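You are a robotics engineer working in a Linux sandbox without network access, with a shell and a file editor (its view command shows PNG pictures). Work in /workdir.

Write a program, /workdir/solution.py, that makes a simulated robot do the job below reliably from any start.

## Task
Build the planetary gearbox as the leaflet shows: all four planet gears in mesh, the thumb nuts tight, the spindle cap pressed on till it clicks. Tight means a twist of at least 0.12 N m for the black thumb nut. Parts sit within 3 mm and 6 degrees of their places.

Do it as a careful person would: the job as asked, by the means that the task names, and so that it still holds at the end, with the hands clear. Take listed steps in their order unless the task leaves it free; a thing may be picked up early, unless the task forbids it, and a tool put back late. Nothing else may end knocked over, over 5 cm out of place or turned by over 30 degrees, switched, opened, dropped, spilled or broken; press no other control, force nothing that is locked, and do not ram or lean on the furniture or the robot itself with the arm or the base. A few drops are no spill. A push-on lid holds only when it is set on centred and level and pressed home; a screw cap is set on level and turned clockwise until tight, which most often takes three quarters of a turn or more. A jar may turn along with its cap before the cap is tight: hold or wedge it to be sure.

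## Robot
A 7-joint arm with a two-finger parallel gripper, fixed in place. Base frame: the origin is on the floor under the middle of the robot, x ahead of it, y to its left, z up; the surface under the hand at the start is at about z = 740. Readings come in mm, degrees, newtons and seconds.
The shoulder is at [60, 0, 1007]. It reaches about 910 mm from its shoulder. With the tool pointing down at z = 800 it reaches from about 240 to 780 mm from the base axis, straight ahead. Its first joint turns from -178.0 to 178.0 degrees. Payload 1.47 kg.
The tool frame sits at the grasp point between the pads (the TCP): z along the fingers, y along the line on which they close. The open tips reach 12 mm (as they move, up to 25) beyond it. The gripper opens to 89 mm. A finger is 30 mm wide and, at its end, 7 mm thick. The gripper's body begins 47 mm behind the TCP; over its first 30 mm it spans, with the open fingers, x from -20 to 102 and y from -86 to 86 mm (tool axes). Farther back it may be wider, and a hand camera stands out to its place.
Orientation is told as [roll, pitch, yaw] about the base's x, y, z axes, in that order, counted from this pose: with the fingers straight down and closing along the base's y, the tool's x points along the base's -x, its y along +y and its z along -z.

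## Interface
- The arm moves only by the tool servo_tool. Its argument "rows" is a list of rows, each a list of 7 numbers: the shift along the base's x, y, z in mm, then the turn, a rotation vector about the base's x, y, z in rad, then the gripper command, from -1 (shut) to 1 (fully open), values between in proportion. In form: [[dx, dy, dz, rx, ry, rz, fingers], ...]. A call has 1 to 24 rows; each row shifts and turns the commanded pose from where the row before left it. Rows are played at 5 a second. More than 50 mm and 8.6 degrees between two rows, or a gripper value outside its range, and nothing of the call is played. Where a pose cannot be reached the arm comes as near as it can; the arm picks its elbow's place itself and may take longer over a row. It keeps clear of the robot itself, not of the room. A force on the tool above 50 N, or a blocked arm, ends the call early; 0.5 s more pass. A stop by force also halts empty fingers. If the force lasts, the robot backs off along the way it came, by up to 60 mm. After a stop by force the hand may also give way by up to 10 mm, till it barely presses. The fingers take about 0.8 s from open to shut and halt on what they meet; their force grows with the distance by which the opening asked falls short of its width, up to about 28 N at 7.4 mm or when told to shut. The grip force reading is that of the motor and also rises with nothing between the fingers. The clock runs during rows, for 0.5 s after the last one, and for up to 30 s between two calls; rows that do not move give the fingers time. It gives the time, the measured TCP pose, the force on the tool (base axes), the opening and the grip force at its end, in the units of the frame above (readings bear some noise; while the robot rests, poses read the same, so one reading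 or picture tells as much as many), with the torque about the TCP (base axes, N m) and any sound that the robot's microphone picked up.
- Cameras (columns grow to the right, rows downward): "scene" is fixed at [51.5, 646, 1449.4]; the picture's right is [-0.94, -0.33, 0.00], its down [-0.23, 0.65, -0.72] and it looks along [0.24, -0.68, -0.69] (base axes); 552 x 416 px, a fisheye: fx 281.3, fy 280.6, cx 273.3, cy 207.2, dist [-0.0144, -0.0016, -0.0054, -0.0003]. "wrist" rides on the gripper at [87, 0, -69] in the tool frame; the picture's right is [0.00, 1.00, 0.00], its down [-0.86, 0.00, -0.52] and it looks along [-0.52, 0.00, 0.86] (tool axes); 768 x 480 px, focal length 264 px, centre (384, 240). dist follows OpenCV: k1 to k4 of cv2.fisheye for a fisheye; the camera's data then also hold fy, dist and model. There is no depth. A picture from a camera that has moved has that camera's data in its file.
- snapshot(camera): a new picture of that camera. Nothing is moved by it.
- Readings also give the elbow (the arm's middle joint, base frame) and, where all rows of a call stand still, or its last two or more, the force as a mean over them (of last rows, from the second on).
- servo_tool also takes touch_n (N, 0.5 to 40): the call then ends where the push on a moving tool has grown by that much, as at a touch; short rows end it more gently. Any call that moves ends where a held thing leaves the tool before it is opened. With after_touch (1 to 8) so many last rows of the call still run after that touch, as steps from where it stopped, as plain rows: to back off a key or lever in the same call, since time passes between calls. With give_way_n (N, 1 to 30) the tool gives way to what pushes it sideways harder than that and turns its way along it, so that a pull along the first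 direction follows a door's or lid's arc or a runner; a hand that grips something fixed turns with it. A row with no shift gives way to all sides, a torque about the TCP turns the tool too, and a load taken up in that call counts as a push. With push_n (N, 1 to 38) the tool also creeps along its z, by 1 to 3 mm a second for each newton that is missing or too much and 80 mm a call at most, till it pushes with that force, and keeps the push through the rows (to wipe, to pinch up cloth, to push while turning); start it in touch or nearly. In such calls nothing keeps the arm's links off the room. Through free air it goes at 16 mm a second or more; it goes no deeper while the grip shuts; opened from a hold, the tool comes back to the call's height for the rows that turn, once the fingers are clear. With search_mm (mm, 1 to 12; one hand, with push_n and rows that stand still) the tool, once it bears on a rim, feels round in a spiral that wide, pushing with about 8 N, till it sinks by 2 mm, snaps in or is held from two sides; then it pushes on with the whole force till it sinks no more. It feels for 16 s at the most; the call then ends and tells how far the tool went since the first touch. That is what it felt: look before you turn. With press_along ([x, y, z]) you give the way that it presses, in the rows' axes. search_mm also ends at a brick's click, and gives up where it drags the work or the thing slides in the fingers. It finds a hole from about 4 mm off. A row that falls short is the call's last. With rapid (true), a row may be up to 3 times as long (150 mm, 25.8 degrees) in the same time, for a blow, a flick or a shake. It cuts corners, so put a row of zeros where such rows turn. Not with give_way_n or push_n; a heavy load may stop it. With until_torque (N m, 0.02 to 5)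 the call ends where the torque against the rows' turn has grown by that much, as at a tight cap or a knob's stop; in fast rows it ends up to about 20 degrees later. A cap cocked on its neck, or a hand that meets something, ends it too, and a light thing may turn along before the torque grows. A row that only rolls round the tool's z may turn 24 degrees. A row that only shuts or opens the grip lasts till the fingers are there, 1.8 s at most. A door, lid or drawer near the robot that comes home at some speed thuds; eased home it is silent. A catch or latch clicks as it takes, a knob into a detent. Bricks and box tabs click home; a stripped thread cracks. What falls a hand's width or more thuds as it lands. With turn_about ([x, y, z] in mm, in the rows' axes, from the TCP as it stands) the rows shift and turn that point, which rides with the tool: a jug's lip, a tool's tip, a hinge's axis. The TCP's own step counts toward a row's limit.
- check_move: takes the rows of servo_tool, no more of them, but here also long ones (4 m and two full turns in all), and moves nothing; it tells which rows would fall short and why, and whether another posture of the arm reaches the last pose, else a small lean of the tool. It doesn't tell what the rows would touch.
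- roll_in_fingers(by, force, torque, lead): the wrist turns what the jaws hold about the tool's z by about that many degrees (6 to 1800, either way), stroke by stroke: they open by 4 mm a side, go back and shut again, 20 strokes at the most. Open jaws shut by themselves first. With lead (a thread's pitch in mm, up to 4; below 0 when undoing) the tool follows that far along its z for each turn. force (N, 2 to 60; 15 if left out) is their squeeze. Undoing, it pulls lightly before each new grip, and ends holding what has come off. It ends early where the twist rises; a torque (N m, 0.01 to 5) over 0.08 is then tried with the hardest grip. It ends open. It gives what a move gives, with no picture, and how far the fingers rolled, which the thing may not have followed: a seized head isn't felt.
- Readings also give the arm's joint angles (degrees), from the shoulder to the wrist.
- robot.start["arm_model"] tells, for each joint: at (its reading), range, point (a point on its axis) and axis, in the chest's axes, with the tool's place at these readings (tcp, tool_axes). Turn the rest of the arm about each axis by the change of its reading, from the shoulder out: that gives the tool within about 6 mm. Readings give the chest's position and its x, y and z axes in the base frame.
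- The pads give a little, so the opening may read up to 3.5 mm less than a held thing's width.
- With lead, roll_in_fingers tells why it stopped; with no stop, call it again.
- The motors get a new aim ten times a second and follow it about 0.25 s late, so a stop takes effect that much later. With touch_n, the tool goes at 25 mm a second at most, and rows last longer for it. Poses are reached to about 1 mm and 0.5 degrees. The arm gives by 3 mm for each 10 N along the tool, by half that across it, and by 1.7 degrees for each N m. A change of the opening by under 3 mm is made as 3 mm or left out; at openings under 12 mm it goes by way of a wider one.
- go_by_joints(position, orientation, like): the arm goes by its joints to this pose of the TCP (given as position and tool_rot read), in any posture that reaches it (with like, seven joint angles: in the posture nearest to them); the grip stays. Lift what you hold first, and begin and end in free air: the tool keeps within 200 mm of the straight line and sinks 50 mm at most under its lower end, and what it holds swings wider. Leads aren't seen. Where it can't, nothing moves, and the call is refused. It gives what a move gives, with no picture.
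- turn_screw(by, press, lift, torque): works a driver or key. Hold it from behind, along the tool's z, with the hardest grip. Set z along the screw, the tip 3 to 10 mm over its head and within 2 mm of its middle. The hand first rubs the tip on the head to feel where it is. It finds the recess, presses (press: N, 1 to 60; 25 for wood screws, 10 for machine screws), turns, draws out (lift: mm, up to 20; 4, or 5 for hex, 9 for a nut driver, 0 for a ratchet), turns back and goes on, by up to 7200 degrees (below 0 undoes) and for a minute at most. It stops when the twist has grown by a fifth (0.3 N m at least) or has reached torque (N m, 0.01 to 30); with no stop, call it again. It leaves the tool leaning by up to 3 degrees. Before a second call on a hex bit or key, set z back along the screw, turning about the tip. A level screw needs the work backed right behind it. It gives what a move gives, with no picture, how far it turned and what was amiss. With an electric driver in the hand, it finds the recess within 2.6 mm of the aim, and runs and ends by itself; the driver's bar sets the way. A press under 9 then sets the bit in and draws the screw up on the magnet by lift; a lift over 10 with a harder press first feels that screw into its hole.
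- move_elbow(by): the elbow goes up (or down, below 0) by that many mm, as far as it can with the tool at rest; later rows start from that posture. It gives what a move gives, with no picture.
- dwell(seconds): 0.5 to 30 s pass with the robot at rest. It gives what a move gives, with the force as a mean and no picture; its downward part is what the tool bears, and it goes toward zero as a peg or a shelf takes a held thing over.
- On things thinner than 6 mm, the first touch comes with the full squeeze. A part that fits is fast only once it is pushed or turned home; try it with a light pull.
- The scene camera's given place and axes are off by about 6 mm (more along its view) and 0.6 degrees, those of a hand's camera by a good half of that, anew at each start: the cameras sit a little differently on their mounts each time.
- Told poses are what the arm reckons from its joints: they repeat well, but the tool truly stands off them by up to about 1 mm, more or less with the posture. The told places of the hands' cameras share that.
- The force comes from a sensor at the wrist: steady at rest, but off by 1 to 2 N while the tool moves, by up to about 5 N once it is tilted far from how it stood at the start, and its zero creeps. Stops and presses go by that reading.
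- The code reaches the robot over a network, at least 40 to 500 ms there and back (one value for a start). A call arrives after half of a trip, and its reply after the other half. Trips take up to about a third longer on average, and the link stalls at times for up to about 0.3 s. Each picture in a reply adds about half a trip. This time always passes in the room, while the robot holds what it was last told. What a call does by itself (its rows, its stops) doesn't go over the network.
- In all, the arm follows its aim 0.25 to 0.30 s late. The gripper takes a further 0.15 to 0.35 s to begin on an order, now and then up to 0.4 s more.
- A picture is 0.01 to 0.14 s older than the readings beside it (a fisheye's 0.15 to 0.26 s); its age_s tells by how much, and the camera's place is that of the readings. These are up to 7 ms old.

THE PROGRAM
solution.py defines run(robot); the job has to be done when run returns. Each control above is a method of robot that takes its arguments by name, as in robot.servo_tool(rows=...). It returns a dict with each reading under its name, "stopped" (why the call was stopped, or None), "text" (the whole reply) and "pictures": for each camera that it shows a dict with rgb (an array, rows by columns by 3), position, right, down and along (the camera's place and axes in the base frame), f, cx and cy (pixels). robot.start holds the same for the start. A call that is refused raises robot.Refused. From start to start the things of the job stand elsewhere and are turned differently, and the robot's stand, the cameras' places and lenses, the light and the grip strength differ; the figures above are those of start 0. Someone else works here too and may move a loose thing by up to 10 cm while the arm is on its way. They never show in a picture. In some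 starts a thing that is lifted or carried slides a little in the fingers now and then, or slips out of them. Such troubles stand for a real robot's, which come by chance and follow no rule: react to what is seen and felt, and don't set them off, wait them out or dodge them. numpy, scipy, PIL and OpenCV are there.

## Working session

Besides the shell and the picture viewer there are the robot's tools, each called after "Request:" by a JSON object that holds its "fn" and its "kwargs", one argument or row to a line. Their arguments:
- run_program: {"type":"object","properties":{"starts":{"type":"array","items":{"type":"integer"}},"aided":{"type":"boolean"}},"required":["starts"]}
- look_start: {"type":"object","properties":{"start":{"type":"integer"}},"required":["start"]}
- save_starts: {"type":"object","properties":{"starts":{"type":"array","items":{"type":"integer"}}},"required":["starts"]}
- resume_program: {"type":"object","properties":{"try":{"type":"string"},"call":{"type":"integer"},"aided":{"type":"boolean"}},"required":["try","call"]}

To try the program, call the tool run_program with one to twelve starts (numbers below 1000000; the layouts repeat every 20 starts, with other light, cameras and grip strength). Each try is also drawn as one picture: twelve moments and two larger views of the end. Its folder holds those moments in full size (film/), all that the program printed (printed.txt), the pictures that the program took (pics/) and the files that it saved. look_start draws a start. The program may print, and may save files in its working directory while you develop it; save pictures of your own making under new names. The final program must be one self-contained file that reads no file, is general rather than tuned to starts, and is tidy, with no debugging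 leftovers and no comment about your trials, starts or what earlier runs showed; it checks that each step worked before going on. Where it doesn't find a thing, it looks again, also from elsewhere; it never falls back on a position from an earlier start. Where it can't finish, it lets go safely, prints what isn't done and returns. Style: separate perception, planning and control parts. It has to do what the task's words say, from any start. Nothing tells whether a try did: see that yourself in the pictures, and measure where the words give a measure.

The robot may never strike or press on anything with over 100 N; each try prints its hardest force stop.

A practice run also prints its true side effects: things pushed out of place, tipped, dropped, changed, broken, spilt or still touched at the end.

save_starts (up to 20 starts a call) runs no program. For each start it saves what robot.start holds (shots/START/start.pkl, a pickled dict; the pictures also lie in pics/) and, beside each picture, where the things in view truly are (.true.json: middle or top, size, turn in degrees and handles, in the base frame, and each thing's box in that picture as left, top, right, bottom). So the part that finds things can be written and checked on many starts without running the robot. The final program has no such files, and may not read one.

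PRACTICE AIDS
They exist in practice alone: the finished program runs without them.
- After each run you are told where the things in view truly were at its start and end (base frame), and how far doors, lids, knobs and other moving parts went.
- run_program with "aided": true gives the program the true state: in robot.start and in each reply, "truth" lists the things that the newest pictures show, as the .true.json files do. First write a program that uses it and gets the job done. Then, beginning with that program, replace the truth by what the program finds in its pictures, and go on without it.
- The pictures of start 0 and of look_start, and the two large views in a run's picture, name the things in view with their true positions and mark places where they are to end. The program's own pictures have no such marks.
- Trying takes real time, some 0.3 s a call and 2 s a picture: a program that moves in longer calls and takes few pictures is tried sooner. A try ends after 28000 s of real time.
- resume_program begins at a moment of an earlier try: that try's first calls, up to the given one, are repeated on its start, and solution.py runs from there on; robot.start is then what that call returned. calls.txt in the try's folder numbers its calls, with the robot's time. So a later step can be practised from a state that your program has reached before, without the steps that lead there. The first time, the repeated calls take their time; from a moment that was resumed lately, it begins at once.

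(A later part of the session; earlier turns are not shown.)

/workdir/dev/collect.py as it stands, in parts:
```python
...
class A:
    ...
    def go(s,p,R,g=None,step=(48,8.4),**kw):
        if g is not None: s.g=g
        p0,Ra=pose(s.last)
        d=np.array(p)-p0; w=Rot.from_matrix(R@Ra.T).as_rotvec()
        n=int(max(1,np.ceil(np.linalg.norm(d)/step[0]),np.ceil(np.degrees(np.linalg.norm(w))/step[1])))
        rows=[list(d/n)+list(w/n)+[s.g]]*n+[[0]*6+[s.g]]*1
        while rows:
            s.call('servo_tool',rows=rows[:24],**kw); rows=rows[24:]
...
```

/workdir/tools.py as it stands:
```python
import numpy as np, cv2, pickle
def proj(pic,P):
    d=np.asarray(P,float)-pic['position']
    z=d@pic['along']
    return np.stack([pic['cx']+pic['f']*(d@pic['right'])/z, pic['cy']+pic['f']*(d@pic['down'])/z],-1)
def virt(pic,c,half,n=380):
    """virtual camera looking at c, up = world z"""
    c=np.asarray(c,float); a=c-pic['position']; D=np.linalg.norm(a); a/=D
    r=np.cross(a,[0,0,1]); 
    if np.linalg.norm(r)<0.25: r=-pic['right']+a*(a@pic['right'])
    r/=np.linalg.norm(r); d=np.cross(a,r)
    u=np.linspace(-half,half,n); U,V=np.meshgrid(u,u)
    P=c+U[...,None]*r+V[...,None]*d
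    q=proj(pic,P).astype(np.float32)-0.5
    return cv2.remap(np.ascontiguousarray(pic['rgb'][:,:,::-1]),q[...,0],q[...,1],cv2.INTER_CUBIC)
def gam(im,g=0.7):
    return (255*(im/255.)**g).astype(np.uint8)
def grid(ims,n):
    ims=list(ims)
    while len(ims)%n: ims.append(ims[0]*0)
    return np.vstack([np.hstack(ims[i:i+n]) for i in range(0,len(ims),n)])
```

```bash
cd /workdir
cat >> tools.py <<'EOF'
def load(run):
    L=pickle.load(open(f'/workdir/runs/{run}/log.pkl','rb'))
    for l in L:
        if 'pic' in l and l['pic']['rgb'].ndim<3: l['pic']['rgb']=cv2.imdecode(l['pic']['rgb'],1)
    return L
EOF
python3 -c "
from tools import *
ims=[]
for s in (7,10):
    L=load(f'004_start{s}')
    ims+=[l['pic']['rgb'][:,:,::-1] for l in L if l['tag']=='sweep'][(0 if s==7 else 1):]
ims.append(L[3]['pic']['rgb'][:,:,::-1])
cv2.imwrite('tmp/a.png',grid(ims,2))
ims=[]
for s in (7,10,15,8):
    L=load(f'004_start{s}')
    ims+=[gam(virt(l['pic'],l['tag']['centre'],max(l['tag']['size'])*0.85,190)) for l in L if isinstance(l['tag'],dict)]
cv2.imwrite('tmp/b.png',grid(ims,8))
"
```

```text
(no output)
```

View /workdir/tmp/a.png

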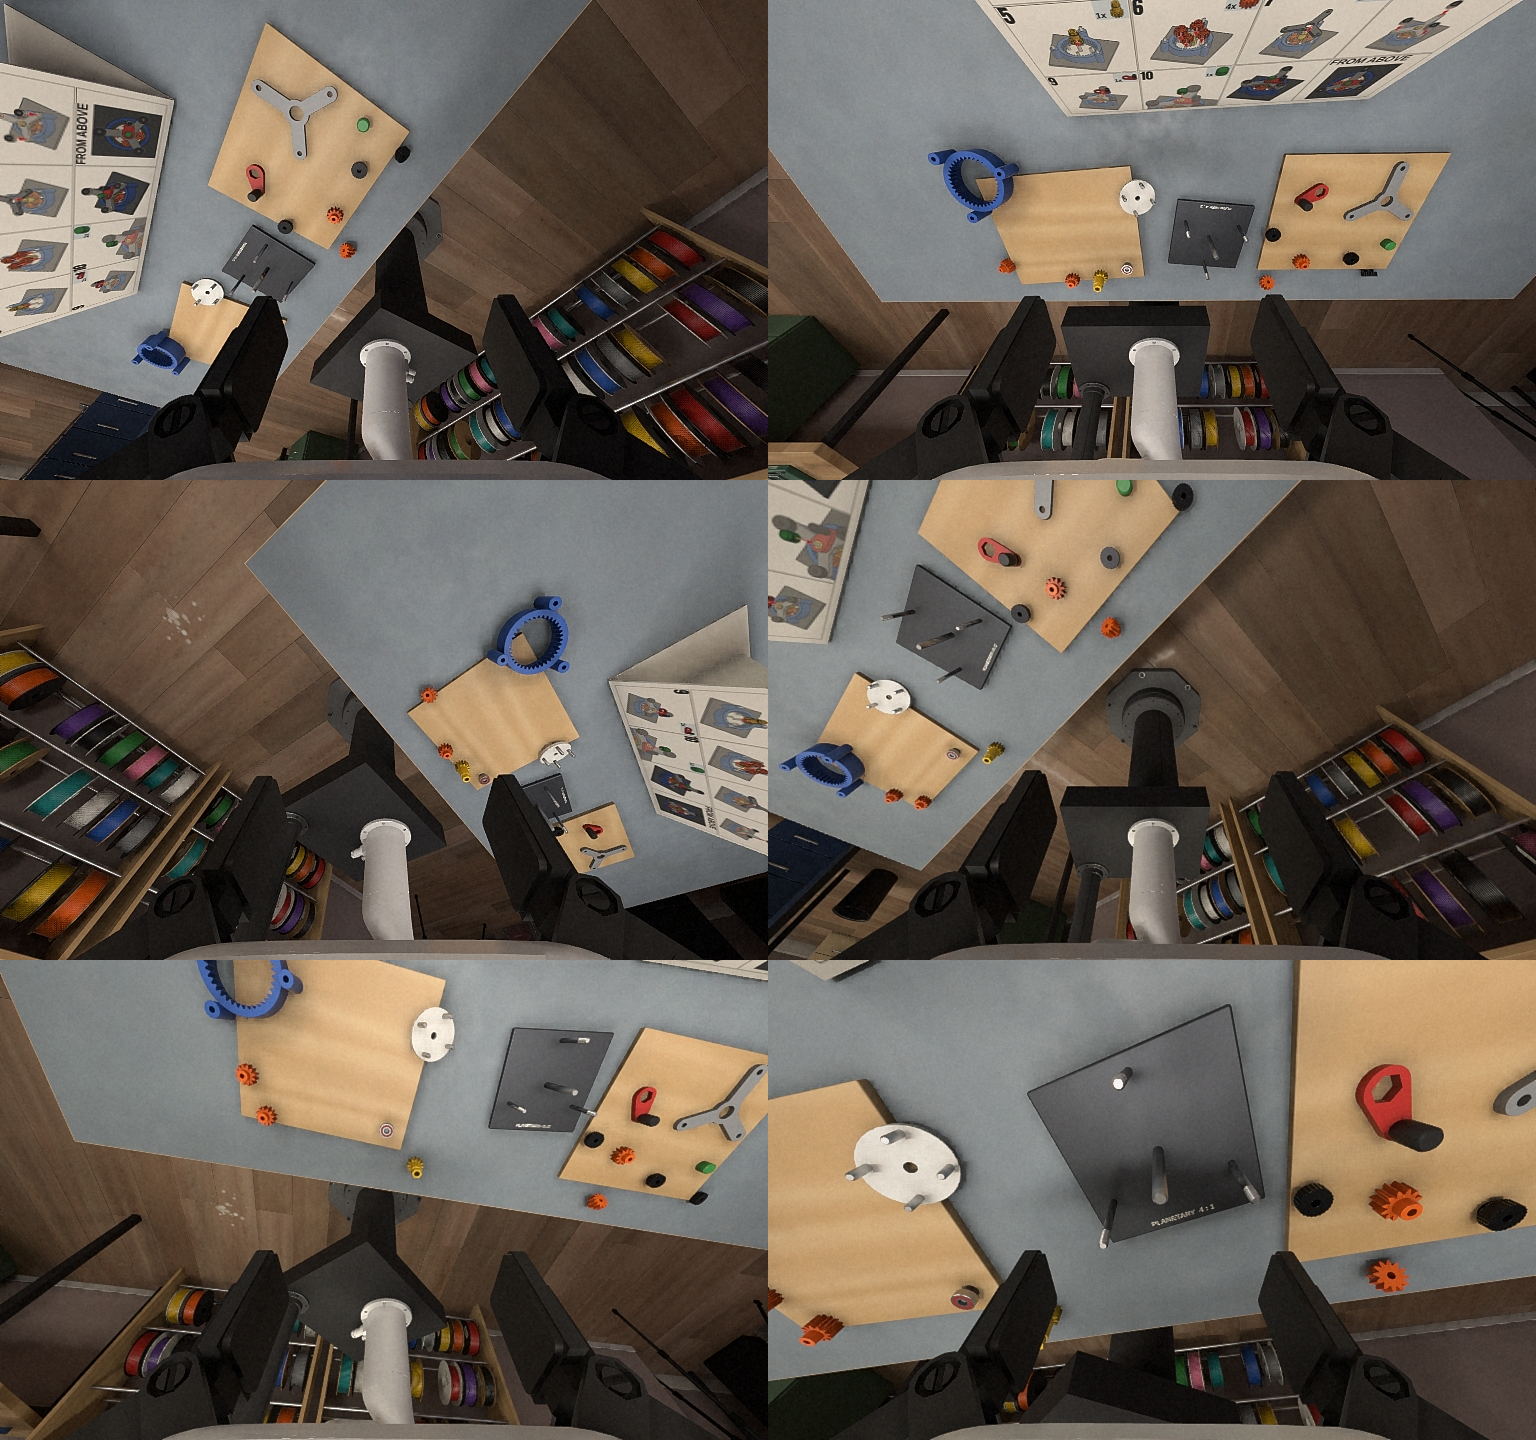

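View /workdir/tmp/b.png

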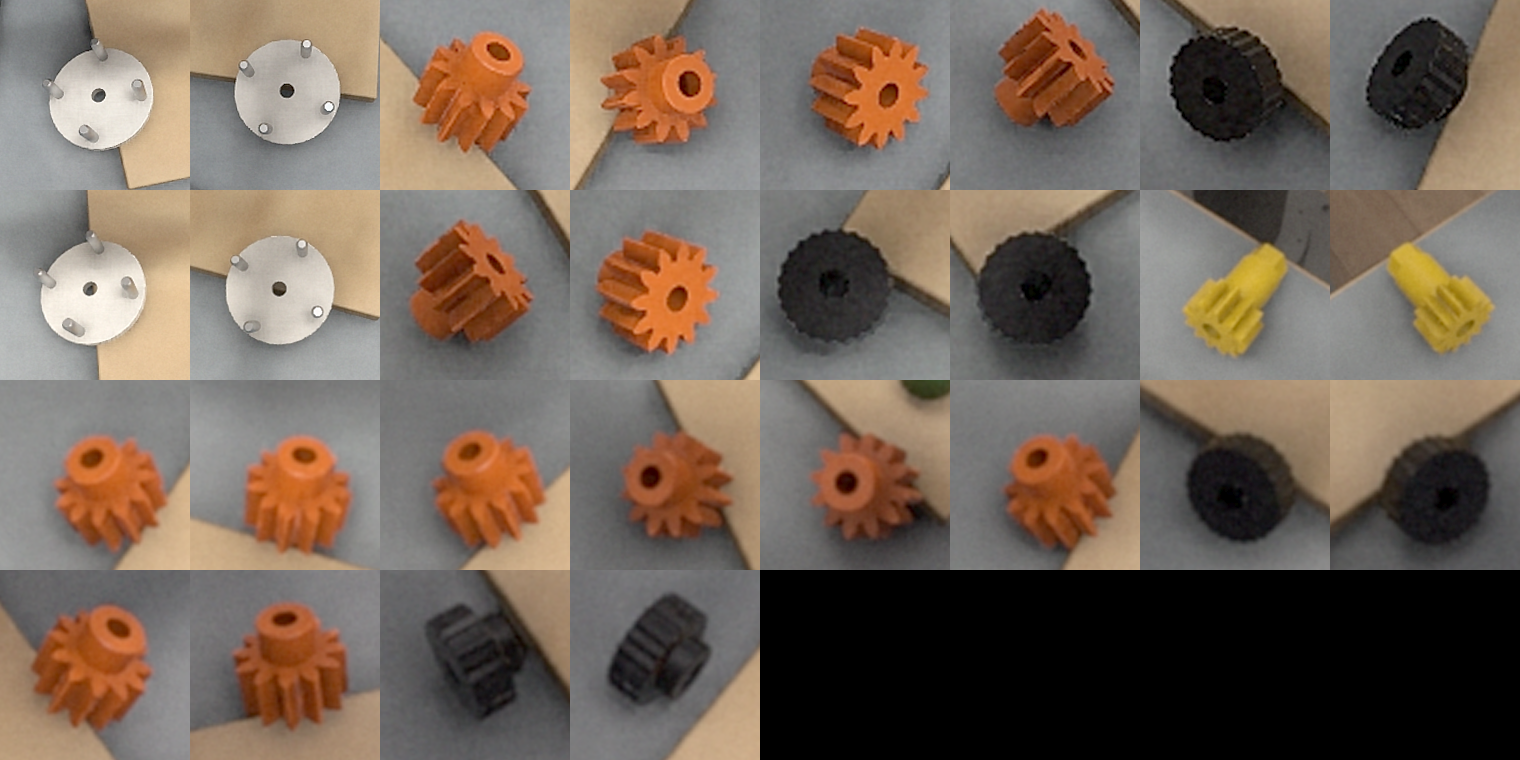

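```bash
cd /workdir; cat > src/00_head.py <<'EOF'
"""Builds the planetary gearbox of the leaflet with one arm and its wrist camera.

The file has five parts: geometry and models of the parts, perception, planning,
control of the arm, and the job itself.  Lengths are in mm, angles in degrees.
"""
from functools import cached_property

import cv2
import numpy as np
from scipy import ndimage
from scipy.spatial.transform import Rotation

cv2.setNumThreads(1)

UP = np.array([0.0, 0.0, 1.0])
TABLE_Z = 740.0
BOARD_Z = TABLE_Z + 9.0


# =============================================================================
# Geometry
# =============================================================================

def unit(v):
    v = np.asarray(v, float)
    return v / np.maximum(np.linalg.norm(v, axis=-1, keepdims=True), 1e-9)


def wrap(angle, period=360.0):
    return (angle + period / 2) % period - period / 2


def heading(v):
    return np.degrees(np.arctan2(v[1], v[0]))


def towards(angle):
    """The level unit vector with this heading."""
    return np.array([np.cos(np.radians(angle)), np.sin(np.radians(angle)), 0.0])


def turn(axis, angle):
    return Rotation.from_rotvec(unit(axis) * np.radians(angle)).as_matrix()


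def turn_vector(matrix):
    return Rotation.from_matrix(matrix).as_rotvec()


def angle_between(a, b):
    return np.degrees(np.arccos(np.clip(unit(a) @ unit(b), -1, 1)))


def swing(a, b):
    """The smallest rotation that takes direction a to direction b."""
    axis = np.cross(a, b)
    if np.linalg.norm(axis) < 1e-9:
        axis = np.cross(a, [0.6, 0.8, 0.0] if abs(a[2]) > 0.5 else UP)
    return turn(axis, angle_between(a, b))


class Pose:
    """A rigid transform: rotation R, then shift p."""

    def __init__(self, p=(0, 0, 0), R=None):
        self.p = np.array(p, float)
        self.R = np.eye(3) if R is None else np.array(R, float)

    @staticmethod
    def level(p, yaw=0.0):
        return Pose(p, turn(UP, yaw))

    def __matmul__(self, other):
        return Pose(self.R @ other.p + self.p, self.R @ other.R)

    def __call__(self, points):
        return np.asarray(points, float) @ self.R.T + self.p

    def inverse(self):
        return Pose(-self.R.T @ self.p, self.R.T)

    def shifted(self, shift):
        return Pose(self.p + shift, self.R)

    def turned(self, rotation, about=None):
        about = self.p if about is None else about
        return Pose(about + rotation @ (self.p - about), rotation @ self.R)

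    def nudged(self, step):
        """This pose after a step of three shifts and a rotation vector."""
        return Pose(self.p + step[:3], Rotation.from_rotvec(step[3:]).as_matrix() @ self.R)

    def step_to(self, other):
        return np.r_[other.p - self.p, turn_vector(other.R @ self.R.T)]

    def gap_to(self, other):
        step = self.step_to(other)
        return np.linalg.norm(step[:3]), np.degrees(np.linalg.norm(step[3:]))

    @property
    def axis(self):
        return self.R[:, 2]

    @property
    def tilt(self):
        return angle_between(self.axis, UP)

    @property
    def yaw(self):
        return heading((swing(self.axis, UP) @ self.R)[:, 0])

EOF
cat > src/10_solids.py <<'EOF'

def circle(radius, centre=(0, 0), count=48):
    angles = np.arange(count) * 2 * np.pi / count
    return np.array(centre, float)[:2] + radius * np.c_[np.cos(angles), np.sin(angles)]


def rectangle(width, depth):
    return np.array([[1, -1], [1, 1], [-1, 1], [-1, -1]]) * [width / 2, depth / 2]


def toothed(count, flank, phase=0.0):
    """Outline with `count` teeth; `flank` lists (radius, half width) from root to tip."""
    radii, halves = np.array(flank, float).T
    offsets = np.arcsin(halves / radii)
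    angles = np.radians(phase + np.arange(count) * 360 / count)[:, None] + np.r_[-offsets, offsets[::-1]]
    radii = np.r_[radii, radii[::-1]]
    return np.stack([radii * np.cos(angles), radii * np.sin(angles)], -1).reshape(-1, 2)


def outline_depth(outline, points):
    """How far each 2D point lies inside a polygon (negative outside)."""
    low = outline.min(0) - 3
    size = np.ceil((outline.max(0) + 3 - low) * 8).astype(int)
    mask = np.zeros(size[::-1], np.uint8)
    cv2.fillPoly(mask, [np.round((outline - low) * 8 * 16).astype(np.int32)], 1, shift=4)
    depth = (cv2.distanceTransform(mask, cv2.DIST_L2, 5) - cv2.distanceTransform(1 - mask, cv2.DIST_L2, 5)) / 8
    cells = (points - low) * 8
    return ndimage.map_coordinates(depth, [cells[:, 1], cells[:, 0]], order=1, mode="nearest") - 0.06


def outline_edges(outline, z, spacing):
    """Evenly spread points and tangents along a closed outline at height z."""
    sides = np.roll(outline, -1, 0) - outline
    ends = np.cumsum(np.linalg.norm(sides, axis=1))
    count = max(12, int(ends[-1] / spacing))
    along = (np.arange(count) + 0.5) * ends[-1] / count
    side = np.searchsorted(ends, along)
    tangents = unit(sides[side])
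    points = outline[side] + sides[side] - tangents * (ends[side] - along)[:, None]
    return np.c_[points, np.full(count, z)], np.c_[tangents, np.zeros(count)]


class Prism:
    """A polygon drawn out along z."""

    def __init__(self, outline, z0, z1):
        self.outline, self.z0, self.z1 = np.array(outline, float), z0, z1
        self.corners = np.vstack([np.c_[self.outline, np.full(len(self.outline), z)] for z in (z0, z1)])

    def depth(self, xy, z):
        return np.minimum(outline_depth(self.outline, xy)[:, None], np.minimum(z - self.z0, self.z1 - z))

    def edges(self, spacing):
        found = [outline_edges(self.outline, z, spacing) for z in (self.z0, self.z1)]
        sides = unit(np.roll(self.outline, -1, 0) - self.outline)
        sharp = self.outline[np.sum(sides * np.roll(sides, 1, 0), 1) < 0.7]
        heights = np.arange(self.z0 + spacing, self.z1 - spacing / 2, 2 * spacing)
        points = np.array([[*corner, z] for corner in sharp for z in heights]).reshape(-1, 3)
        return found + [(points, np.tile(UP, (len(points), 1)))]

    def limbs(self, eye, spacing):
        return []


class Round:
    """A body of revolution; `profile` lists (radius, z) from bottom to top."""

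    def __init__(self, profile, centre=(0, 0)):
        self.radii, self.heights = np.array(profile, float).T
        self.centre = np.array(centre, float)[:2]
        self.corners = np.vstack([np.c_[circle(r, self.centre, 24), np.full(24, z)] for r, z in profile])

    def depth(self, xy, z):
        radial = np.interp(z, self.heights, self.radii) - np.linalg.norm(xy - self.centre, axis=1)[:, None]
        return np.minimum(radial, np.minimum(z - self.heights[0], self.heights[-1] - z))

    def edges(self, spacing):
        return [outline_edges(circle(r, self.centre, 96), z, spacing) for r, z in zip(self.radii, self.heights)]

    def limbs(self, eye, spacing):
        """The lines along which the straight wall turns away from an eye."""
        offset = eye[:2] - self.centre
        found = []
        for r, r1, z0, z1 in zip(self.radii, self.radii[1:], self.heights, self.heights[1:]):
            if r == r1 and np.linalg.norm(offset) > 1.5 * r:
                half = np.degrees(np.arccos(r / np.linalg.norm(offset)))
                points = np.array([[*(self.centre + r * towards(heading(offset) + side)[:2]), z]
                                   for side in (-half, half) for z in np.arange(z0 + spacing / 2, z1, spacing)])
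                found.append((points.reshape(-1, 3), np.tile(UP, (len(points), 1))))
        return found


def rod(radius, z0, z1, centre=(0, 0), tip=None):
    """A cylinder; tip = (radius, length) tapers its upper end."""
    top = [(radius, z1)] if tip is None else [(radius, z1 - tip[1]), (tip[0], z1)]
    return Round([(radius, z0)] + top, centre)


class Shape:
    """Solids less holes, with the edges that a camera can see on them."""

    CELL = 0.5

    def __init__(self, solids, holes=(), spacing=1.0):
        self.solids, self.holes, self.spacing = list(solids), list(holes), spacing
        self.corners = np.vstack([solid.corners for solid in self.solids])
        self.low, self.high = self.corners.min(0), self.corners.max(0)
        self.height = self.high[2]
        self.radius = np.linalg.norm(self.corners[:, :2], axis=1).max()

    @cached_property
    def depths(self):
        """Depth under the surface on a grid, in tenths of a mm."""
        x, y, z = (np.arange(a - 1, b + 1.4, self.CELL, dtype=np.float32) for a, b in zip(self.low, self.high))
        grid = np.full((len(x), len(y), len(z)), -20, np.int8)
        for sign, pieces in ((1, self.solids), (-1, self.holes)):
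            for piece in pieces:
                low, high = piece.corners.min(0) - 1.5, piece.corners.max(0) + 1.5
                box = tuple(slice(*np.searchsorted(v, [a, b])) for v, a, b in zip((x, y, z), low, high))
                xy = np.stack(np.meshgrid(x[box[0]], y[box[1]], indexing="ij"), -1)
                depth = np.clip(piece.depth(xy.reshape(-1, 2), z[box[2]]) * 10, -20, 20).round().astype(np.int8)
                depth = depth.reshape(*xy.shape[:2], -1)
                grid[box] = np.maximum(grid[box], depth) if sign > 0 else np.minimum(grid[box], -depth)
        return grid

    def depth_at(self, points):
        cells = (points.reshape(-1, 3) - (self.low - 1)) / self.CELL
        depth = ndimage.map_coordinates(self.depths, cells.T, np.float32, order=1, cval=-20)
        return depth.reshape(points.shape[:-1]) / 10

    @cached_property
    def creases(self):
        """Points and tangents of the sharp edges, without those buried in a solid or in a flat face."""
        found = [edge for piece in self.solids + self.holes for edge in piece.edges(self.spacing)]
        points, tangents = (np.vstack(column) for column in zip(*found))
        across = unit(np.cross(tangents, UP) + np.cross(tangents, [1e-3, 0, 0]))
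        ring = circle(0.9, count=24)
        probes = (points[:, None] + ring[:, :1] * across[:, None] + ring[:, 1:] * np.cross(tangents, across)[:, None])
        filled = (self.depth_at(probes) > -0.02).mean(1)
        keep = (np.abs(self.depth_at(points)) < 0.35) & (filled > 0.04) & (filled < 0.9) & (np.abs(filled - 0.52) > 0.06)
        return points[keep], tangents[keep]

    def edges(self, eye):
        limbs = [limb for solid in self.solids for limb in solid.limbs(eye, self.spacing)]
        return (np.vstack(column) for column in zip(self.creases, *limbs))

    def hides(self, points, eye, margin=0.2):
        """Whether the way from each point to the eye leads through this shape."""
        rays = unit(eye - points)
        with np.errstate(divide="ignore", invalid="ignore"):
            bounds = np.stack([(self.low - margin - points) / rays, (self.high + margin - points) / rays])
        near = np.maximum(np.nanmax(bounds.min(0), 1), 0)
        far = np.nanmin(bounds.max(0), 1)
        hidden = np.zeros(len(points), bool)
        crossing = np.flatnonzero(far > near)
        if len(crossing):
            lengths = (far - near)[crossing]
            steps = near[crossing, None] + lengths[:, None] * np.linspace(0, 1, int(lengths.max() / 0.8) + 2)
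            cells = (points[crossing, None] + steps[..., None] * rays[crossing, None] - (self.low - 1)) / self.CELL
            cells = np.clip(cells + 0.5, 0, np.array(self.depths.shape) - 1).astype(np.intp)
            hidden[crossing] = (self.depths[cells[..., 0], cells[..., 1], cells[..., 2]] > 10 * margin).any(1)
        return hidden

EOF
cat > src/15_parts.py <<'EOF'

# =============================================================================
# The parts, each with its origin in the middle of its underside
# =============================================================================

STUDS = [55.0 * towards(a) for a in (90, 210, 330)]
PINS = [24.0 * towards(a) for a in (0, 90, 180, 270)]
GEAR = toothed(12, [(9.5, 1.25), (11.3, 1.45), (12.7, 1.1), (14.0, 0.35)])
RING_BORE = toothed(36, [(34.4, 2.4), (36.5, 1.6), (38.6, 0.6)])


def bracket_arm(stud):
    along, across = unit(stud[:2]), unit([-stud[1], stud[0]])
    end = [stud[:2] + 8.5 * (np.sin(a) * along - np.cos(a) * across) for a in np.linspace(0, np.pi, 13)]
    return np.array([-9 * across, *end, 9 * across])


def hull(*outlines):
    return cv2.convexHull(np.vstack(outlines).astype(np.float32))[:, 0].astype(float)


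SHAPES = {
    "base": Shape([Prism(rectangle(132, 132), 0, 8), rod(4, 7, 76, tip=(2.8, 2.5))]
                  + [rod(3, 7, 66, stud, tip=(2.2, 2)) for stud in STUDS], spacing=2.0),
    "bearing": Shape([rod(11, 0, 7)], [rod(4.2, -2, 9), ], spacing=0.8),
    "carrier": Shape([rod(30, 0, 6)] + [rod(3, 5, 24, pin, tip=(2.0, 2)) for pin in PINS], [rod(4.2, -2, 8)]),
    "ring": Shape([rod(45, 0, 27)] + [rod(8, 0, 39, stud) for stud in STUDS],
                  [Prism(RING_BORE, -2, 29)] + [rod(3.3, -2, 41, stud) for stud in STUDS], spacing=1.5),
    "sun": Shape([Prism(GEAR, 0, 14), rod(9, 13, 33), Prism(circle(8.1, count=6), 32, 42)], [rod(4.2, -2, 44)],
                 spacing=0.8),
    "planet": Shape([Prism(GEAR, 0, 14), rod(7, 13, 23)], [rod(3.2, -2, 25)], spacing=0.8),
    "bracket": Shape([rod(16, 0, 7.5)] + [Prism(bracket_arm(stud), 0, 7.5) for stud in STUDS],
                     [rod(9.5, -2, 10)] + [rod(3.3, -2, 10, stud) for stud in STUDS], spacing=1.5),
    "nut": Shape([rod(6.5, 0, 6), rod(12.3, 5, 14)], [rod(3.3, -2, 16)], spacing=0.8),
    "crank": Shape([Prism(hull(circle(13), circle(8, (30, 0))), 0, 8), rod(7, 7, 32, (30, 0), tip=(5.8, 2))],
                   [Prism(circle(8.5, count=6), -2, 10)]),
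    "cap": Shape([rod(9, 0, 15, tip=(7, 2))], [rod(4, -2, 11)], spacing=0.8),
}

EOF
cat > dev/shapefit.py <<'EOF'
"""bundle adjustment with per-edge-group offsets"""
import sys; sys.path.insert(0,'/workdir')
from tools import *
for f in ('00_head','10_solids','15_parts'): exec(open(f'/workdir/src/{f}.py').read())
np.set_printoptions(precision=2,suppress=True,linewidth=160)
def cam_of(pic): return Pose(pic['position'],Rotation.from_matrix(np.c_[pic['right'],pic['down'],pic['along']]).as_matrix())
def project(cam,P,f=264.5):
    q=(P-cam.p)@cam.R
    return q[:,:2]/q[:,2:]*f+[383.5,239.5], q
def peaks(img,uv,n,reach):
    s=np.arange(-reach-1,reach+1.01,0.5); t=np.c_[-n[:,1],n[:,0]]
    prof=0
    for k in (-0.7,0,0.7):
        g=(uv[:,None]+s[None,:,None]*n[:,None]+k*t[:,None]).astype(np.float32)
        prof=prof+cv2.remap(img,g[...,0],g[...,1],cv2.INTER_CUBIC,borderMode=cv2.BORDER_REPLICATE)/3
    g=np.linalg.norm(prof[:,2:]-prof[:,:-2],axis=2); s=s[1:-1]
    a,b,c=g[:,:-2],g[:,1:-1],g[:,2:]
    pk=(b>a)&(b>=c)
    off=s[1:-1]+0.25*(a-c)/np.minimum(a-2*b+c,-1e-6)
    return np.where(pk,off,0),np.where(pk,b,0)
def groups(shape,eye):
    out=[]
    allc=shape.creases[0]
    from scipy.spatial import cKDTree
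    tr=cKDTree(allc)
    for i,pc in enumerate(shape.solids+shape.holes):
        hole=i>=len(shape.solids)
        for j,(P,T) in enumerate(pc.edges(shape.spacing)):
            if len(P)==0: continue
            k=tr.query(P)[0]<1e-6
            if k.sum()==0: continue
            P,T=P[k],T[k]
            if abs(T[0,2])>0.5:
                c=pc.outline.mean(0); N=unit(np.c_[P[:,:2]-c,0*P[:,0]])
            else: N=np.c_[T[:,1],-T[:,0],0*T[:,0]]
            out.append((i,f'e{j}',P,T,N))
        if not hole:
            for P,T in pc.limbs(eye,shape.spacing):
                if len(P): out.append((i,'limb',P,T,unit(np.c_[P[:,:2]-pc.centre,0*P[:,0]])))
    return out
EOF
grep -n "def edges" src/10_solids.py
```

```text
53:    def edges(self, spacing):
77:    def edges(self, spacing):
143:    def edges(self, eye):
```

```bash
cd /workdir; cat > dev/ba.py <<'EOF'
exec(open('/workdir/dev/shapefit.py').read())
L=load('003_start5')
T={'base':([403,269,740],-15),'bearing':([221,314,756],0),'carrier':([286,367,749],157),'ring':([140,526,749],-74),'sun':([153,359,749],-48),'planet':([123,396,749],-40),
       'bracket':([667,108,749],-34),'crank':([591,167,749],-75),'nut':([515,26,749],0),'cap':([623,-20,749],0)}
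M=[Pose(*l['pose']).inverse()@cam_of(l['pic']) for l in L]
print('mount',np.mean([m.p for m in M],0),np.std([m.p for m in M],0),np.degrees(np.mean([turn_vector(m.R) for m in M],0)),np.degrees(np.std([turn_vector(m.R) for m in M],0)))
B={}
for k,(p,y) in T.items():
    s=SHAPES[k]; c=(s.low+s.high)/2*[1,1,0]; R=turn(UP,y); B[k]=Pose(np.array(p)-R@c,R)
def draw(l,B,C,n=380):
    k=l['tag']; cam=cam_of(l['pic'])@C; s=SHAPES[k]; b=B[k]
    eye=b.inverse()(cam.p); P,Tn=s.edges(eye); P=P[~s.hides(P,eye)]
    uv,_=project(cam,b(P)); lo=uv.min(0); hi=uv.max(0); c=(lo+hi)/2; h=(hi-lo).max()/2*1.2; sc=n/2/h
    A=np.array([[sc,0,n/2-sc*c[0]],[0,sc,n/2-sc*c[1]]])
    im=gam(cv2.warpAffine(l['pic']['rgb'][:,:,::-1],A,(n,n),flags=cv2.INTER_CUBIC))
    for u in uv@A[:,:2].T+A[:,2]: cv2.circle(im,tuple((u*16).astype(int)),12,(255,255,0),-1,cv2.LINE_AA,4)
    return im
if __name__=='__main__':
    cv2.imwrite('/workdir/tmp/a.png',grid([draw(l,B,Pose(),300) for l in L[2::4]],5))
EOF
time python3 dev/ba.py
```

```text
mount [ 87.06  -0.68 -69.21] [0.75 0.59 0.19] [-24.41 -24.35  87.6 ] [0.05 0.06 0.04]
real	0m0.652s
user	0m0.571s
sys	0m0.194s
```

View /workdir/tmp/a.png

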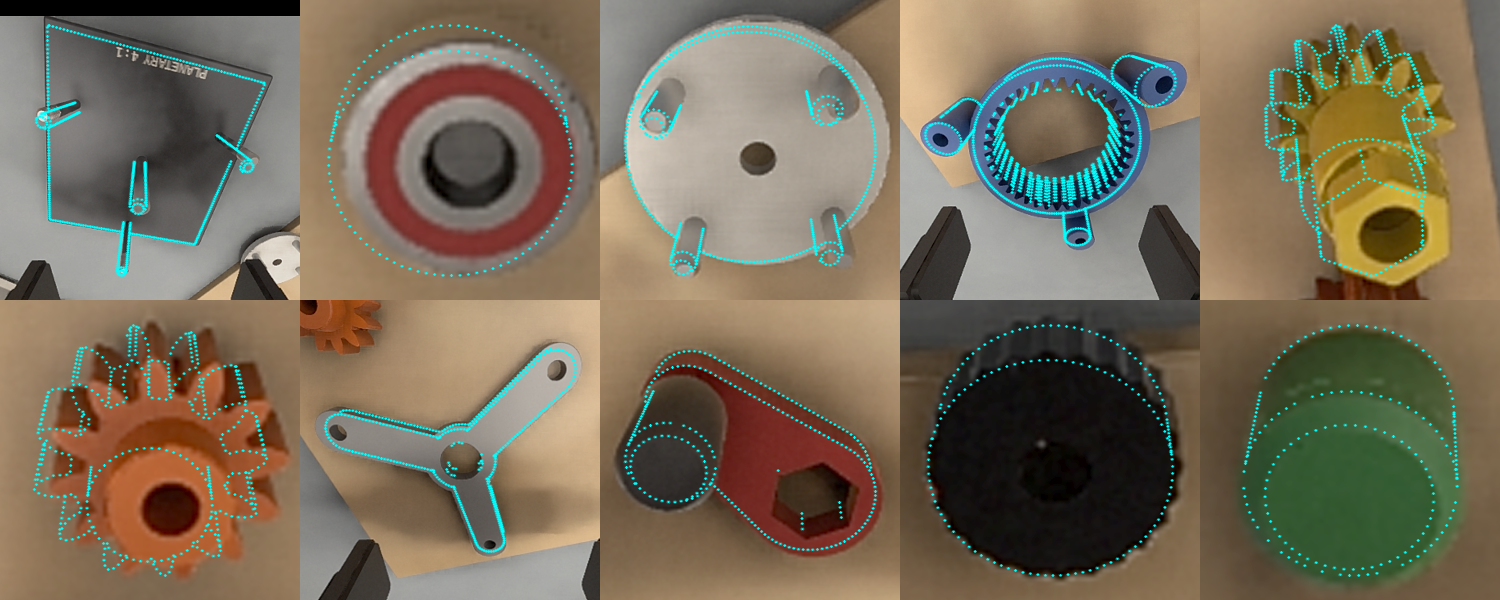

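```bash
cd /workdir; cat > tmp/t.py <<'EOF'
exec(open('/workdir/dev/shapefit.py').read())
for run in ['003_start5','004_start7','004_start10']:
  L=load(run)
  print(run)
  for l in L[:14]:
    t=Pose(*l['pose']); m=t.inverse()@cam_of(l['pic'])
    print(t.p,round(t.yaw),m.p,np.degrees(turn_vector(m.R)), 'world',t.R@(m.p-[87,0,-69]))
for s in range(0,20,3):
    d=pickle.load(open(f'shots/{s}/start.pkl','rb'))
    t=Pose(d['position'],Rotation.from_euler('xyz',d['tool_rot'],degrees=True).as_matrix()@np.diag([-1,1,-1])); m=t.inverse()@cam_of(d['pictures']['wrist'])
    print(s,m.p,np.degrees(turn_vector(m.R)))
EOF
python3 tmp/t.py
```

```text
003_start5
[474.5 317.3 834.4] 87 [ 87.21  -1.23 -69.29] [-24.44 -24.34  87.58] world [ 0.5  -1.14  0.3 ]
[411.5 274.1 834.9] -146 [ 87.42  -0.77 -69.4 ] [-24.41 -24.3   87.59] world [ 0.08 -0.88  0.4 ]
[403.1 305.  836.1] 34 [ 87.66   0.3  -69.22] [-24.45 -24.13  87.63] world [-0.33 -0.64  0.21]
[438.3 251.6 834.4] -79 [ 85.91  -1.08 -68.91] [-24.37 -24.37  87.59] world [ 0.5  -1.45 -0.11]
[270.6 385.  799.2] -125 [ 87.64  -0.82 -69.4 ] [-24.38 -24.34  87.61] world [ 0.3 -1.   0.4]
[227.4 321.8 800.4] -125 [ 87.59  -0.54 -69.1 ] [-24.38 -24.34  87.6 ] world [ 0.1 -0.8  0.1]
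[204.2 350.6 800.5] -65 [ 87.77   0.49 -69.2 ] [-24.43 -24.41  87.63] world [-0.13 -0.91  0.2 ]
[260.8 310.2 800.3] 175 [ 86.14  -1.13 -69.5 ] [-24.36 -24.3   87.63] world [ 0.76 -1.2   0.5 ]
[338.8 436.  794.7] 52 [ 87.5   -0.93 -69.25] [-24.39 -24.34  87.59] world [ 0.43 -0.96  0.25]
[292.4 374.7 794.3] 54 [ 87.65  -0.51 -69.5 ] [-24.38 -24.32  87.63] world [ 0.   -0.83  0.5 ]
[271.6 401.5 794.7] 108 [ 88.07   0.33 -68.84] [-24.53 -24.43  87.64] world [ 0.   -1.12 -0.15]
[325.4 360.9 794.9] 82 [ 86.63  -0.77 -68.85] [-24.33 -24.33  87.61] world [ 0.26 -0.81 -0.15]
[162.8 610.  807.7] -105 [ 87.85  -0.48 -69.4 ] [-24.43 -24.36  87.64] world [ 0.25 -0.94  0.4 ]
[142.4 535.3 808.2] 165 [ 87.98  -0.42 -68.95] [-24.48 -24.41  87.61] world [ 0.15 -1.05 -0.05]
004_start7
[ 346.1 -409.8 1090.4] -145 [ 86.23  -1.08 -69.35] [-24.44 -24.46  87.62] world [0.44 1.25 0.35]
[ 560.1    0.6 1090.1] -180 [ 86.76  -0.2  -69.6 ] [-24.19 -24.51  87.66] world [-0.24  0.2   0.6 ]
[ 345.6  410.7 1089.8] -125 [ 87.16   1.36 -69.8 ] [-24.2  -24.19  87.89] world [ 1.21 -0.64  0.8 ]
[386.9 -93.8 859.9] -16 [ 86.71  -1.13 -69.5 ] [-24.27 -24.43  87.5 ] world [0.04 1.16 0.5 ]
[ 399.3 -118.7  860.1] 21 [ 87.58   0.38 -69.35] [-24.35 -24.31  87.65] world [0.52 0.45 0.35]
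[411.4 -79.6 860.1] -106 [ 85.7    0.02 -69.4 ] [-24.49 -24.45  87.57] world [0.34 1.25 0.4 ]
[458.1  27.3 834.7] -97 [ 86.94   0.01 -69.15] [-24.27 -24.5   87.71] world [-0.06 -0.01  0.15]
[477.6  48.3 835.4] -77 [ 85.96  -0.35 -69.3 ] [-24.35 -24.48  87.52] world [0.1  1.09 0.3 ]
[325.9 295.1 835. ] -36 [ 87.5    0.17 -69.  ] [-24.36 -24.57  87.66] world [ 0.31 -0.43  0.  ]
[327.1 264.5 835.1] -19 [ 87.41  -0.77 -69.05] [-24.41 -24.39  87.71] world [-0.09  0.87  0.05]
[ 282.7 -203.5  834.4] -106 [ 86.04  -0.89 -69.35] [-24.42 -24.4   87.58] world [0.14 1.31 0.35]
[ 312.2 -203.3  835.8] -70 [ 85.91   0.53 -69.35] [-24.48 -24.46  87.51] world [0.16 1.2  0.35]
[ 341.3 -404.   834.1] -25 [ 85.83   0.82 -69.35] [-24.45 -24.53  87.48] world [0.32 1.4  0.35]
[ 313.8 -396.4  836. ] -6 [ 85.77  -0.22 -68.6 ] [-24.36 -24.58  87.71] world [-0.25  1.22 -0.4 ]
004_start10
[ 347.2 -409.1 1089.9] -2 [ 87.77  -0.13 -69.35] [-24.4  -24.39  87.55] world [ 0.55 -0.56  0.35]
[ 559.8   -1.1 1090. ] -90 [ 87.26   0.94 -69.3 ] [-24.38 -24.39  87.59] world [ 0.26 -0.94  0.3 ]
[ 346.   409.  1090.4] -125 [ 86.49   0.98 -69.05] [-24.58 -24.34  87.34] world [ 0.51 -0.98  0.05]
[532.4 296.1 860.6] 122 [ 87.05   1.02 -69.35] [-24.48 -24.4   87.56] world [ 0.59 -0.84  0.35]
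[560.  287.7 859.6] 32 [ 85.59   0.46 -69.1 ] [-24.43 -24.41  87.58] world [ 1.13 -0.96  0.1 ]
[538.8 322.5 859.8] 122 [ 87.75  -0.5  -69.15] [-24.47 -24.35  87.49] world [ 0.82 -0.38  0.15]
[428.5 432.3 835.4] 130 [ 86.86   1.1  -69.15] [-24.49 -24.4   87.59] world [ 0.6  -0.94  0.15]
[426.7 460.7 835.4] 59 [ 87.95   0.24 -68.84] [-24.39 -24.36  87.55] world [ 0.68 -0.7  -0.15]
[550.8  86.  834.7] -19 [ 87.67  -0.5  -69.05] [-24.41 -24.34  87.56] world [ 0.68 -0.49  0.05]
[532.9  61.9 834.3] -71 [ 87.38   0.72 -69.2 ] [-24.4  -24.41  87.52] world [ 0.34 -0.74  0.2 ]
[683.5 -28.  834.2] -103 [ 87.84   0.07 -69.61] [-24.33 -24.32  87.51] world [ 0.81 -0.26  0.6 ]
[707.7  -6.8 835.9] -173 [ 87.9   -0.82 -69.25] [-24.41 -24.34  87.57] world [ 0.93 -0.79  0.25]
0 [ 86.12   0.75 -69.35] [-24.38 -24.48  87.61]
3 [ 88.12  -0.94 -67.85] [-24.41 -24.42  87.5 ]
6 [ 87.3   0.5 -69.2] [-24.54 -24.33  87.53]
9 [ 87.8   0.6 -68.8] [-24.42 -24.43  87.62]
12 [ 87.6   0.2 -69. ] [-24.37 -24.33  87.6 ]
15 [ 87.7   0.7 -69. ] [-24.34 -24.49  87.52]
18 [ 85.7    0.85 -69.2 ] [-24.46 -24.36  87.58]
```

```bash
cd /workdir; python3 - <<'EOF'
import re
p='src/10_solids.py'; s=open(p).read()
s=s.replace("""                depth = np.clip(piece.depth(xy.reshape(-1, 2), z[box[2]]) * 10, -20, 20).round().astype(np.int8)
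""","""                depth = piece.depth(xy.reshape(-1, 2), z[box[2]] if sign > 0 else piece.corners[:, 2].mean(keepdims=True))
                depth = np.clip(depth * 10, -20, 20).round().astype(np.int8)
""")
open(p,'w').write(s)
p='src/15_parts.py'; s=open(p).read()
s=re.sub(r'-2, (\d+)',lambda m:'0, %s'%({10:'XX'}.get(int(m.group(1)),int(m.group(1))-2)),s)
s=s.replace("[rod(9.5, 0, XX)] + [rod(3.3, 0, XX, stud)","[rod(9.5, 0, 7.5)] + [rod(3.3, 0, 7.5, stud)").replace("0, XX","0, 8")
open(p,'w').write(s)
EOF
cat >> dev/ba.py <<'EOF'
def em(off,g,pred,sig,g0):
    st=g**2/(g**2+g0**2)
    w=st*np.exp(-0.5*((off-pred[:,None])/sig)**2)
    tot=w.sum(1); W=tot/(tot+0.15)*np.minimum(1,(w*st).sum(1)/np.maximum(tot,1e-9))
    return (w*off).sum(1)/np.maximum(tot,1e-9),W
def solve(L,B,C,D,f,reach,sigs,free_groups=False,view_sig=0.3,G=None,free_f=False):
    names=list(B); gid={}; obs=[]; G=G if G is not None else {}
    for vi,l in enumerate(L):
        k=l['tag']; s=SHAPES[k]; b=B[k]; cam=cam_of(l['pic']).nudged(D[vi])@C; eye=b.inverse()(cam.p)
        img=l.setdefault('f',cv2.GaussianBlur(l['pic']['rgb'].astype(np.float32),(0,0),0.5))
        for i,e,P,Tn,N in groups(s,eye):
            v=~s.hides(P,eye); P,Tn,N=P[v],Tn[v],N[v]
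            if len(P)==0: continue
            key=(k,i,e); go=G.get(key,np.zeros(2)); P=P+N*go[0]+UP*go[1]
            Pw=b(P); uv,q=project(cam,Pw,f); t=project(cam,Pw+0.1*Tn@b.R.T,f)[0]-uv
            ok=(uv[:,0]>8)&(uv[:,0]<760)&(uv[:,1]>8)&(uv[:,1]<400)&(np.linalg.norm(t,axis=1)>0.04)
            if ok.sum()==0: continue
            uv,q,t,Pw,N=uv[ok],q[ok],unit(t[ok]),Pw[ok],N[ok]@b.R.T; n=np.c_[-t[:,1],t[:,0]]
            off,g=peaks(img,uv,n,reach)
            gc=f/q[:,2:]*np.c_[n,-(n*q[:,:2]).sum(1)/q[:,2]]; Gw=gc@cam.R.T
            gid.setdefault(key,len(gid))
            obs.append((vi,k,key,off,g,np.c_[Gw,np.cross(Pw-b.p,Gw)],np.c_[-gc,-np.cross(q,gc)],np.c_[-Gw,-np.cross(Pw-cam.p,Gw)],np.c_[(Gw*N).sum(1),Gw[:,2]],(n*q[:,:2]).sum(1)/q[:,2]))
    nb=6*len(names); nv=6*len(L); n=nb+7+nv+2*len(gid)
    x=np.zeros(n); pr=np.zeros(n); x0=np.zeros(n)
    for i,k in enumerate(names):
        pr[6*i:6*i+6]=[1/25,1/25,1/0.5**2,1e8,1e8,1e2]; x0[6*i+2]=T[k][0][2]-B[k].p[2]
    pr[nb:nb+7]=[1/16]*3+[1/0.01**2]*3+[0.1 if free_f else 1e8]; x0[nb:nb+6]=C.step_to(Pose())
    pr[nb+7:nb+7+nv]=np.tile([1/view_sig**2]*3+[1/(view_sig*0.003)**2]*3,len(L)); x0[nb+7:nb+7+nv]=-D.ravel()
    pr[nb+7+nv:]=1/0.7**2 if free_groups else 1e8
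    for key,j in gid.items():
        o=nb+7+nv+2*j
        if free_groups: x0[o:o+2]=-G.get(key,np.zeros(2))
    for sig in sigs:
        H=np.diag(pr); r=pr*x0; res=[]; cnt={}
        for vi,k,key,off,g,Jb,Jc,Jv,Jg,Jf in obs:
            idx=np.r_[6*names.index(k)+np.arange(6),nb+np.arange(7),nb+7+6*vi+np.arange(6),nb+7+nv+2*gid[key]+np.arange(2)]
            J=np.c_[Jb,Jc,Jf,Jv,Jg]; y,W=em(off,g,J@x[idx],sig,8)
            res.append(np.c_[y-J@x[idx],W]); cnt[key]=cnt.get(key,0)+W.sum(); W=W/max(sig,0.6)**2
            H[np.ix_(idx,idx)]+=J.T@(J*W[:,None]); r[idx]+=J.T@(W*y)
        x=np.linalg.solve(H,r)
    res=np.vstack(res); sd=np.sqrt(np.diag(np.linalg.inv(H)))
    print('rms',np.sqrt((res[:,0]**2*res[:,1]).sum()/res[:,1].sum()).round(3),'support',res[:,1].mean().round(3))
    for i,k in enumerate(names): B[k]=B[k].nudged(x[6*i:6*i+6])
    C=C@Pose().nudged(x[nb:nb+6]); D=D+x[nb+7:nb+7+nv].reshape(-1,6); f=f+x[nb+6]
    info={}
    for key,j in gid.items():
        o=nb+7+nv+2*j; G[key]=G.get(key,np.zeros(2))+x[o:o+2]; info[key]=(sd[o:o+2],cnt[key])
    return C,D,f,G,info
if __name__=='__main__':
    L=[l for i,l in enumerate(L) if not (l['tag']=='sun' and i%4==0)]
    C=Pose(); D=np.zeros((len(L),6)); f=264.5; G={}
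    for reach,sigs in [(10,[6,5,4,3]),(8,[4,3,2]),(5,[3,2,1.5]),(4,[2,1.5,1])]:
        C,D,f,G,info=solve(L,B,C,D,f,reach,sigs,False,0.1)
    for reach,sigs in [(5,[2,1.5]),(4,[1.5,1,1]),(3,[1,.8,.7]),(3,[.8,.7,.6]),(3,[.7,.6,.6])]:
        C,D,f,G,info=solve(L,B,C,D,f,reach,sigs,True,0.25,G)
    print(C.p,np.degrees(turn_vector(C.R)),f)
    for k,b in B.items(): print(k,b.p,round(b.yaw,2))
    last=None
    for key in sorted(G):
        if info.get(key,(0,0))[1]>15:
            if key[0]!=last: print('\n'+key[0],end=': '); last=key[0]
            print(f"{key[1]}{key[2]} r{G[key][0]:+.2f}"+(f" z{G[key][1]:+.2f}" if info[key][0][1]<0.4 else ''),end='; ')
    E=np.array([(lambda t:t.R@((t.inverse()@cam_of(l['pic'])).p-[87,0,-69]))(Pose(*l['pose'])) for l in L]); E-=E.mean(0)
    print('\nD std',D[:,:3].std(0),np.degrees(D[:,3:].std(0)),'E std',E.std(0),'corr',[np.corrcoef(D[:,i],E[:,i])[0,1].round(2) for i in range(3)])
    ims=[]
    for vi,l in enumerate(L):
        if vi in (2,6,10,14,17,21,25,29,33,37):
            cam=cam_of(l['pic']); ims.append(draw(l,B,cam.inverse()@cam.nudged(D[vi])@C,310))
    cv2.imwrite('/workdir/tmp/a.png',grid(ims,5))
    pickle.dump(dict(C=(C.p,C.R),D=D,B={k:(b.p,b.R) for k,b in B.items()}),open('/workdir/tmp/ba.pkl','wb'))
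EOF
time python3 dev/ba.py
```

```text
mount [ 87.06  -0.68 -69.21] [0.75 0.59 0.19] [-24.41 -24.35  87.6 ] [0.05 0.06 0.04]
rms 1.319 support 0.593
rms 0.939 support 0.613
rms 0.755 support 0.604
rms 0.603 support 0.57
rms 0.617 support 0.627
rms 0.429 support 0.619
rms 0.357 support 0.601
rms 0.332 support 0.593
rms 0.328 support 0.594
[-1.65 -1.01  4.81] [0.14 0.23 0.28] 264.4999998309637
base [403.   267.25 739.12] -14.83
bearing [220.79 312.62 756.43] -2.8
carrier [285.41 365.15 750.  ] 156.69
ring [131.75 522.9  748.86] -74.24
sun [152.73 358.37 748.43] -47.88
planet [122.65 395.29 747.82] -39.81
bracket [659.63  95.2  748.77] -34.19
crank [587.26 177.9  749.89] -74.68
nut [514.46  24.55 749.36] -0.3
cap [622.49 -21.07 749.39] -0.01

base: 0e1 r+0.26 z+1.68; 1e1 r+0.18 z+0.38; 1e2 r+0.11 z+1.12; 1limb r+0.05; 2e1 r-0.94 z-0.83; 2e2 r-1.26 z-0.97; 2limb r-0.16; 3e1 r-0.95 z-0.20; 3e2 r-0.15 z-2.10; 3limb r-0.09; 4e1 r-0.92 z-0.75; 4e2 r-0.46 z-0.06; 4limb r-0.08; 
bearing: 0e0 r+0.05 z+0.14; 0e1 r-0.22 z-0.14; 0limb r-0.35; 1e0 r+0.16 z+0.95; 1e1 r-0.08 z-0.11; 
bracket: 0e0 r+1.13; 0e1 r+1.09 z+0.10; 1e0 r+0.88 z+0.15; 1e1 r+0.83 z-0.06; 2e0 r+0.87 z+0.07; 2e1 r+0.76 z+0.05; 3e0 r+0.46 z-0.60; 3e1 r+0.80 z+0.04; 4e0 r+0.30 z+0.08; 4e1 r+0.28 z-0.13; 5e1 r+0.33 z-0.22; 6e1 r+0.40 z-0.14; 7e1 r+0.32 z-0.11; 
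cap: 0e0 r-0.08 z+0.32; 0e1 r+0.03 z+0.02; 0e2 r+0.05 z+0.43; 0limb r-0.13; 
carrier: 0e0 r-0.23 z-0.10; 0e1 r-0.12 z-0.00; 0limb r-0.06; 1e1 r+0.14 z-0.03; 1e2 r-0.08 z+0.26; 1limb r-0.01; 2e1 r+0.12 z-0.05; 2e2 r-0.06 z+0.60; 2limb r+0.01; 3e1 r+0.15 z-0.29; 3e2 r-0.10 z+0.40; 3limb r-0.03; 4e1 r+0.13 z-0.01; 4e2 r-0.09 z+0.28; 4limb r-0.03; 5e0 r+0.24 z+0.57; 5e1 r-0.02 z+0.33; 
crank: 0e0 r-0.10 z+0.31; 0e1 r+0.00 z+0.26; 1e1 r+0.59 z-0.30; 1e2 r+0.21 z+0.45; 1limb r+0.42; 2e0 r+0.30 z+0.70; 2e1 r+0.37 z+0.32; 2e2 r+0.50; 
nut: 1e0 r-0.02 z+0.56; 1e1 r-0.13 z-0.19; 1limb r-0.01; 2e0 r+0.14; 2e1 r+0.15 z+0.00; 
planet: 0e0 r+0.26 z-0.59; 0e1 r+0.31 z-0.75; 0e2 r+0.12; 1e1 r+0.01 z-0.53; 1limb r-0.23; 2e0 r+0.17; 2e1 r+0.05 z-0.29; 
ring: 0e0 r+1.82; 0e1 r+1.75 z-0.13; 0limb r+1.63; 1e1 r+0.55 z-0.29; 1limb r+0.58; 2e1 r+0.34 z+0.06; 2limb r+0.61; 3e0 r+0.56; 3e1 r+0.60 z-0.31; 3limb r+0.59; 4e0 r+0.94 z-0.90; 4e1 r+0.10 z+1.39; 4e2 r+1.55; 5e1 r+0.01 z+0.03; 6e1 r+0.02 z+0.03; 7e1 r+0.04 z+0.14; 
sun: 0e0 r+0.12 z-0.89; 0e1 r+0.25 z-0.68; 0e2 r+0.02; 1e1 r-0.06 z+0.87; 1limb r+0.24; 2e1 r+0.23 z-0.28; 2e2 r+0.38; 3e1 r+0.34 z-0.14; 
D std [0.3  0.32 0.22] [0.03 0.03 0.02] E std [0.26 0.25 0.18] corr [np.float64(-0.27), np.float64(-0.02), np.float64(-0.12)]
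real	0m4.688s
user	0m5.586s
sys	0m0.260s
```

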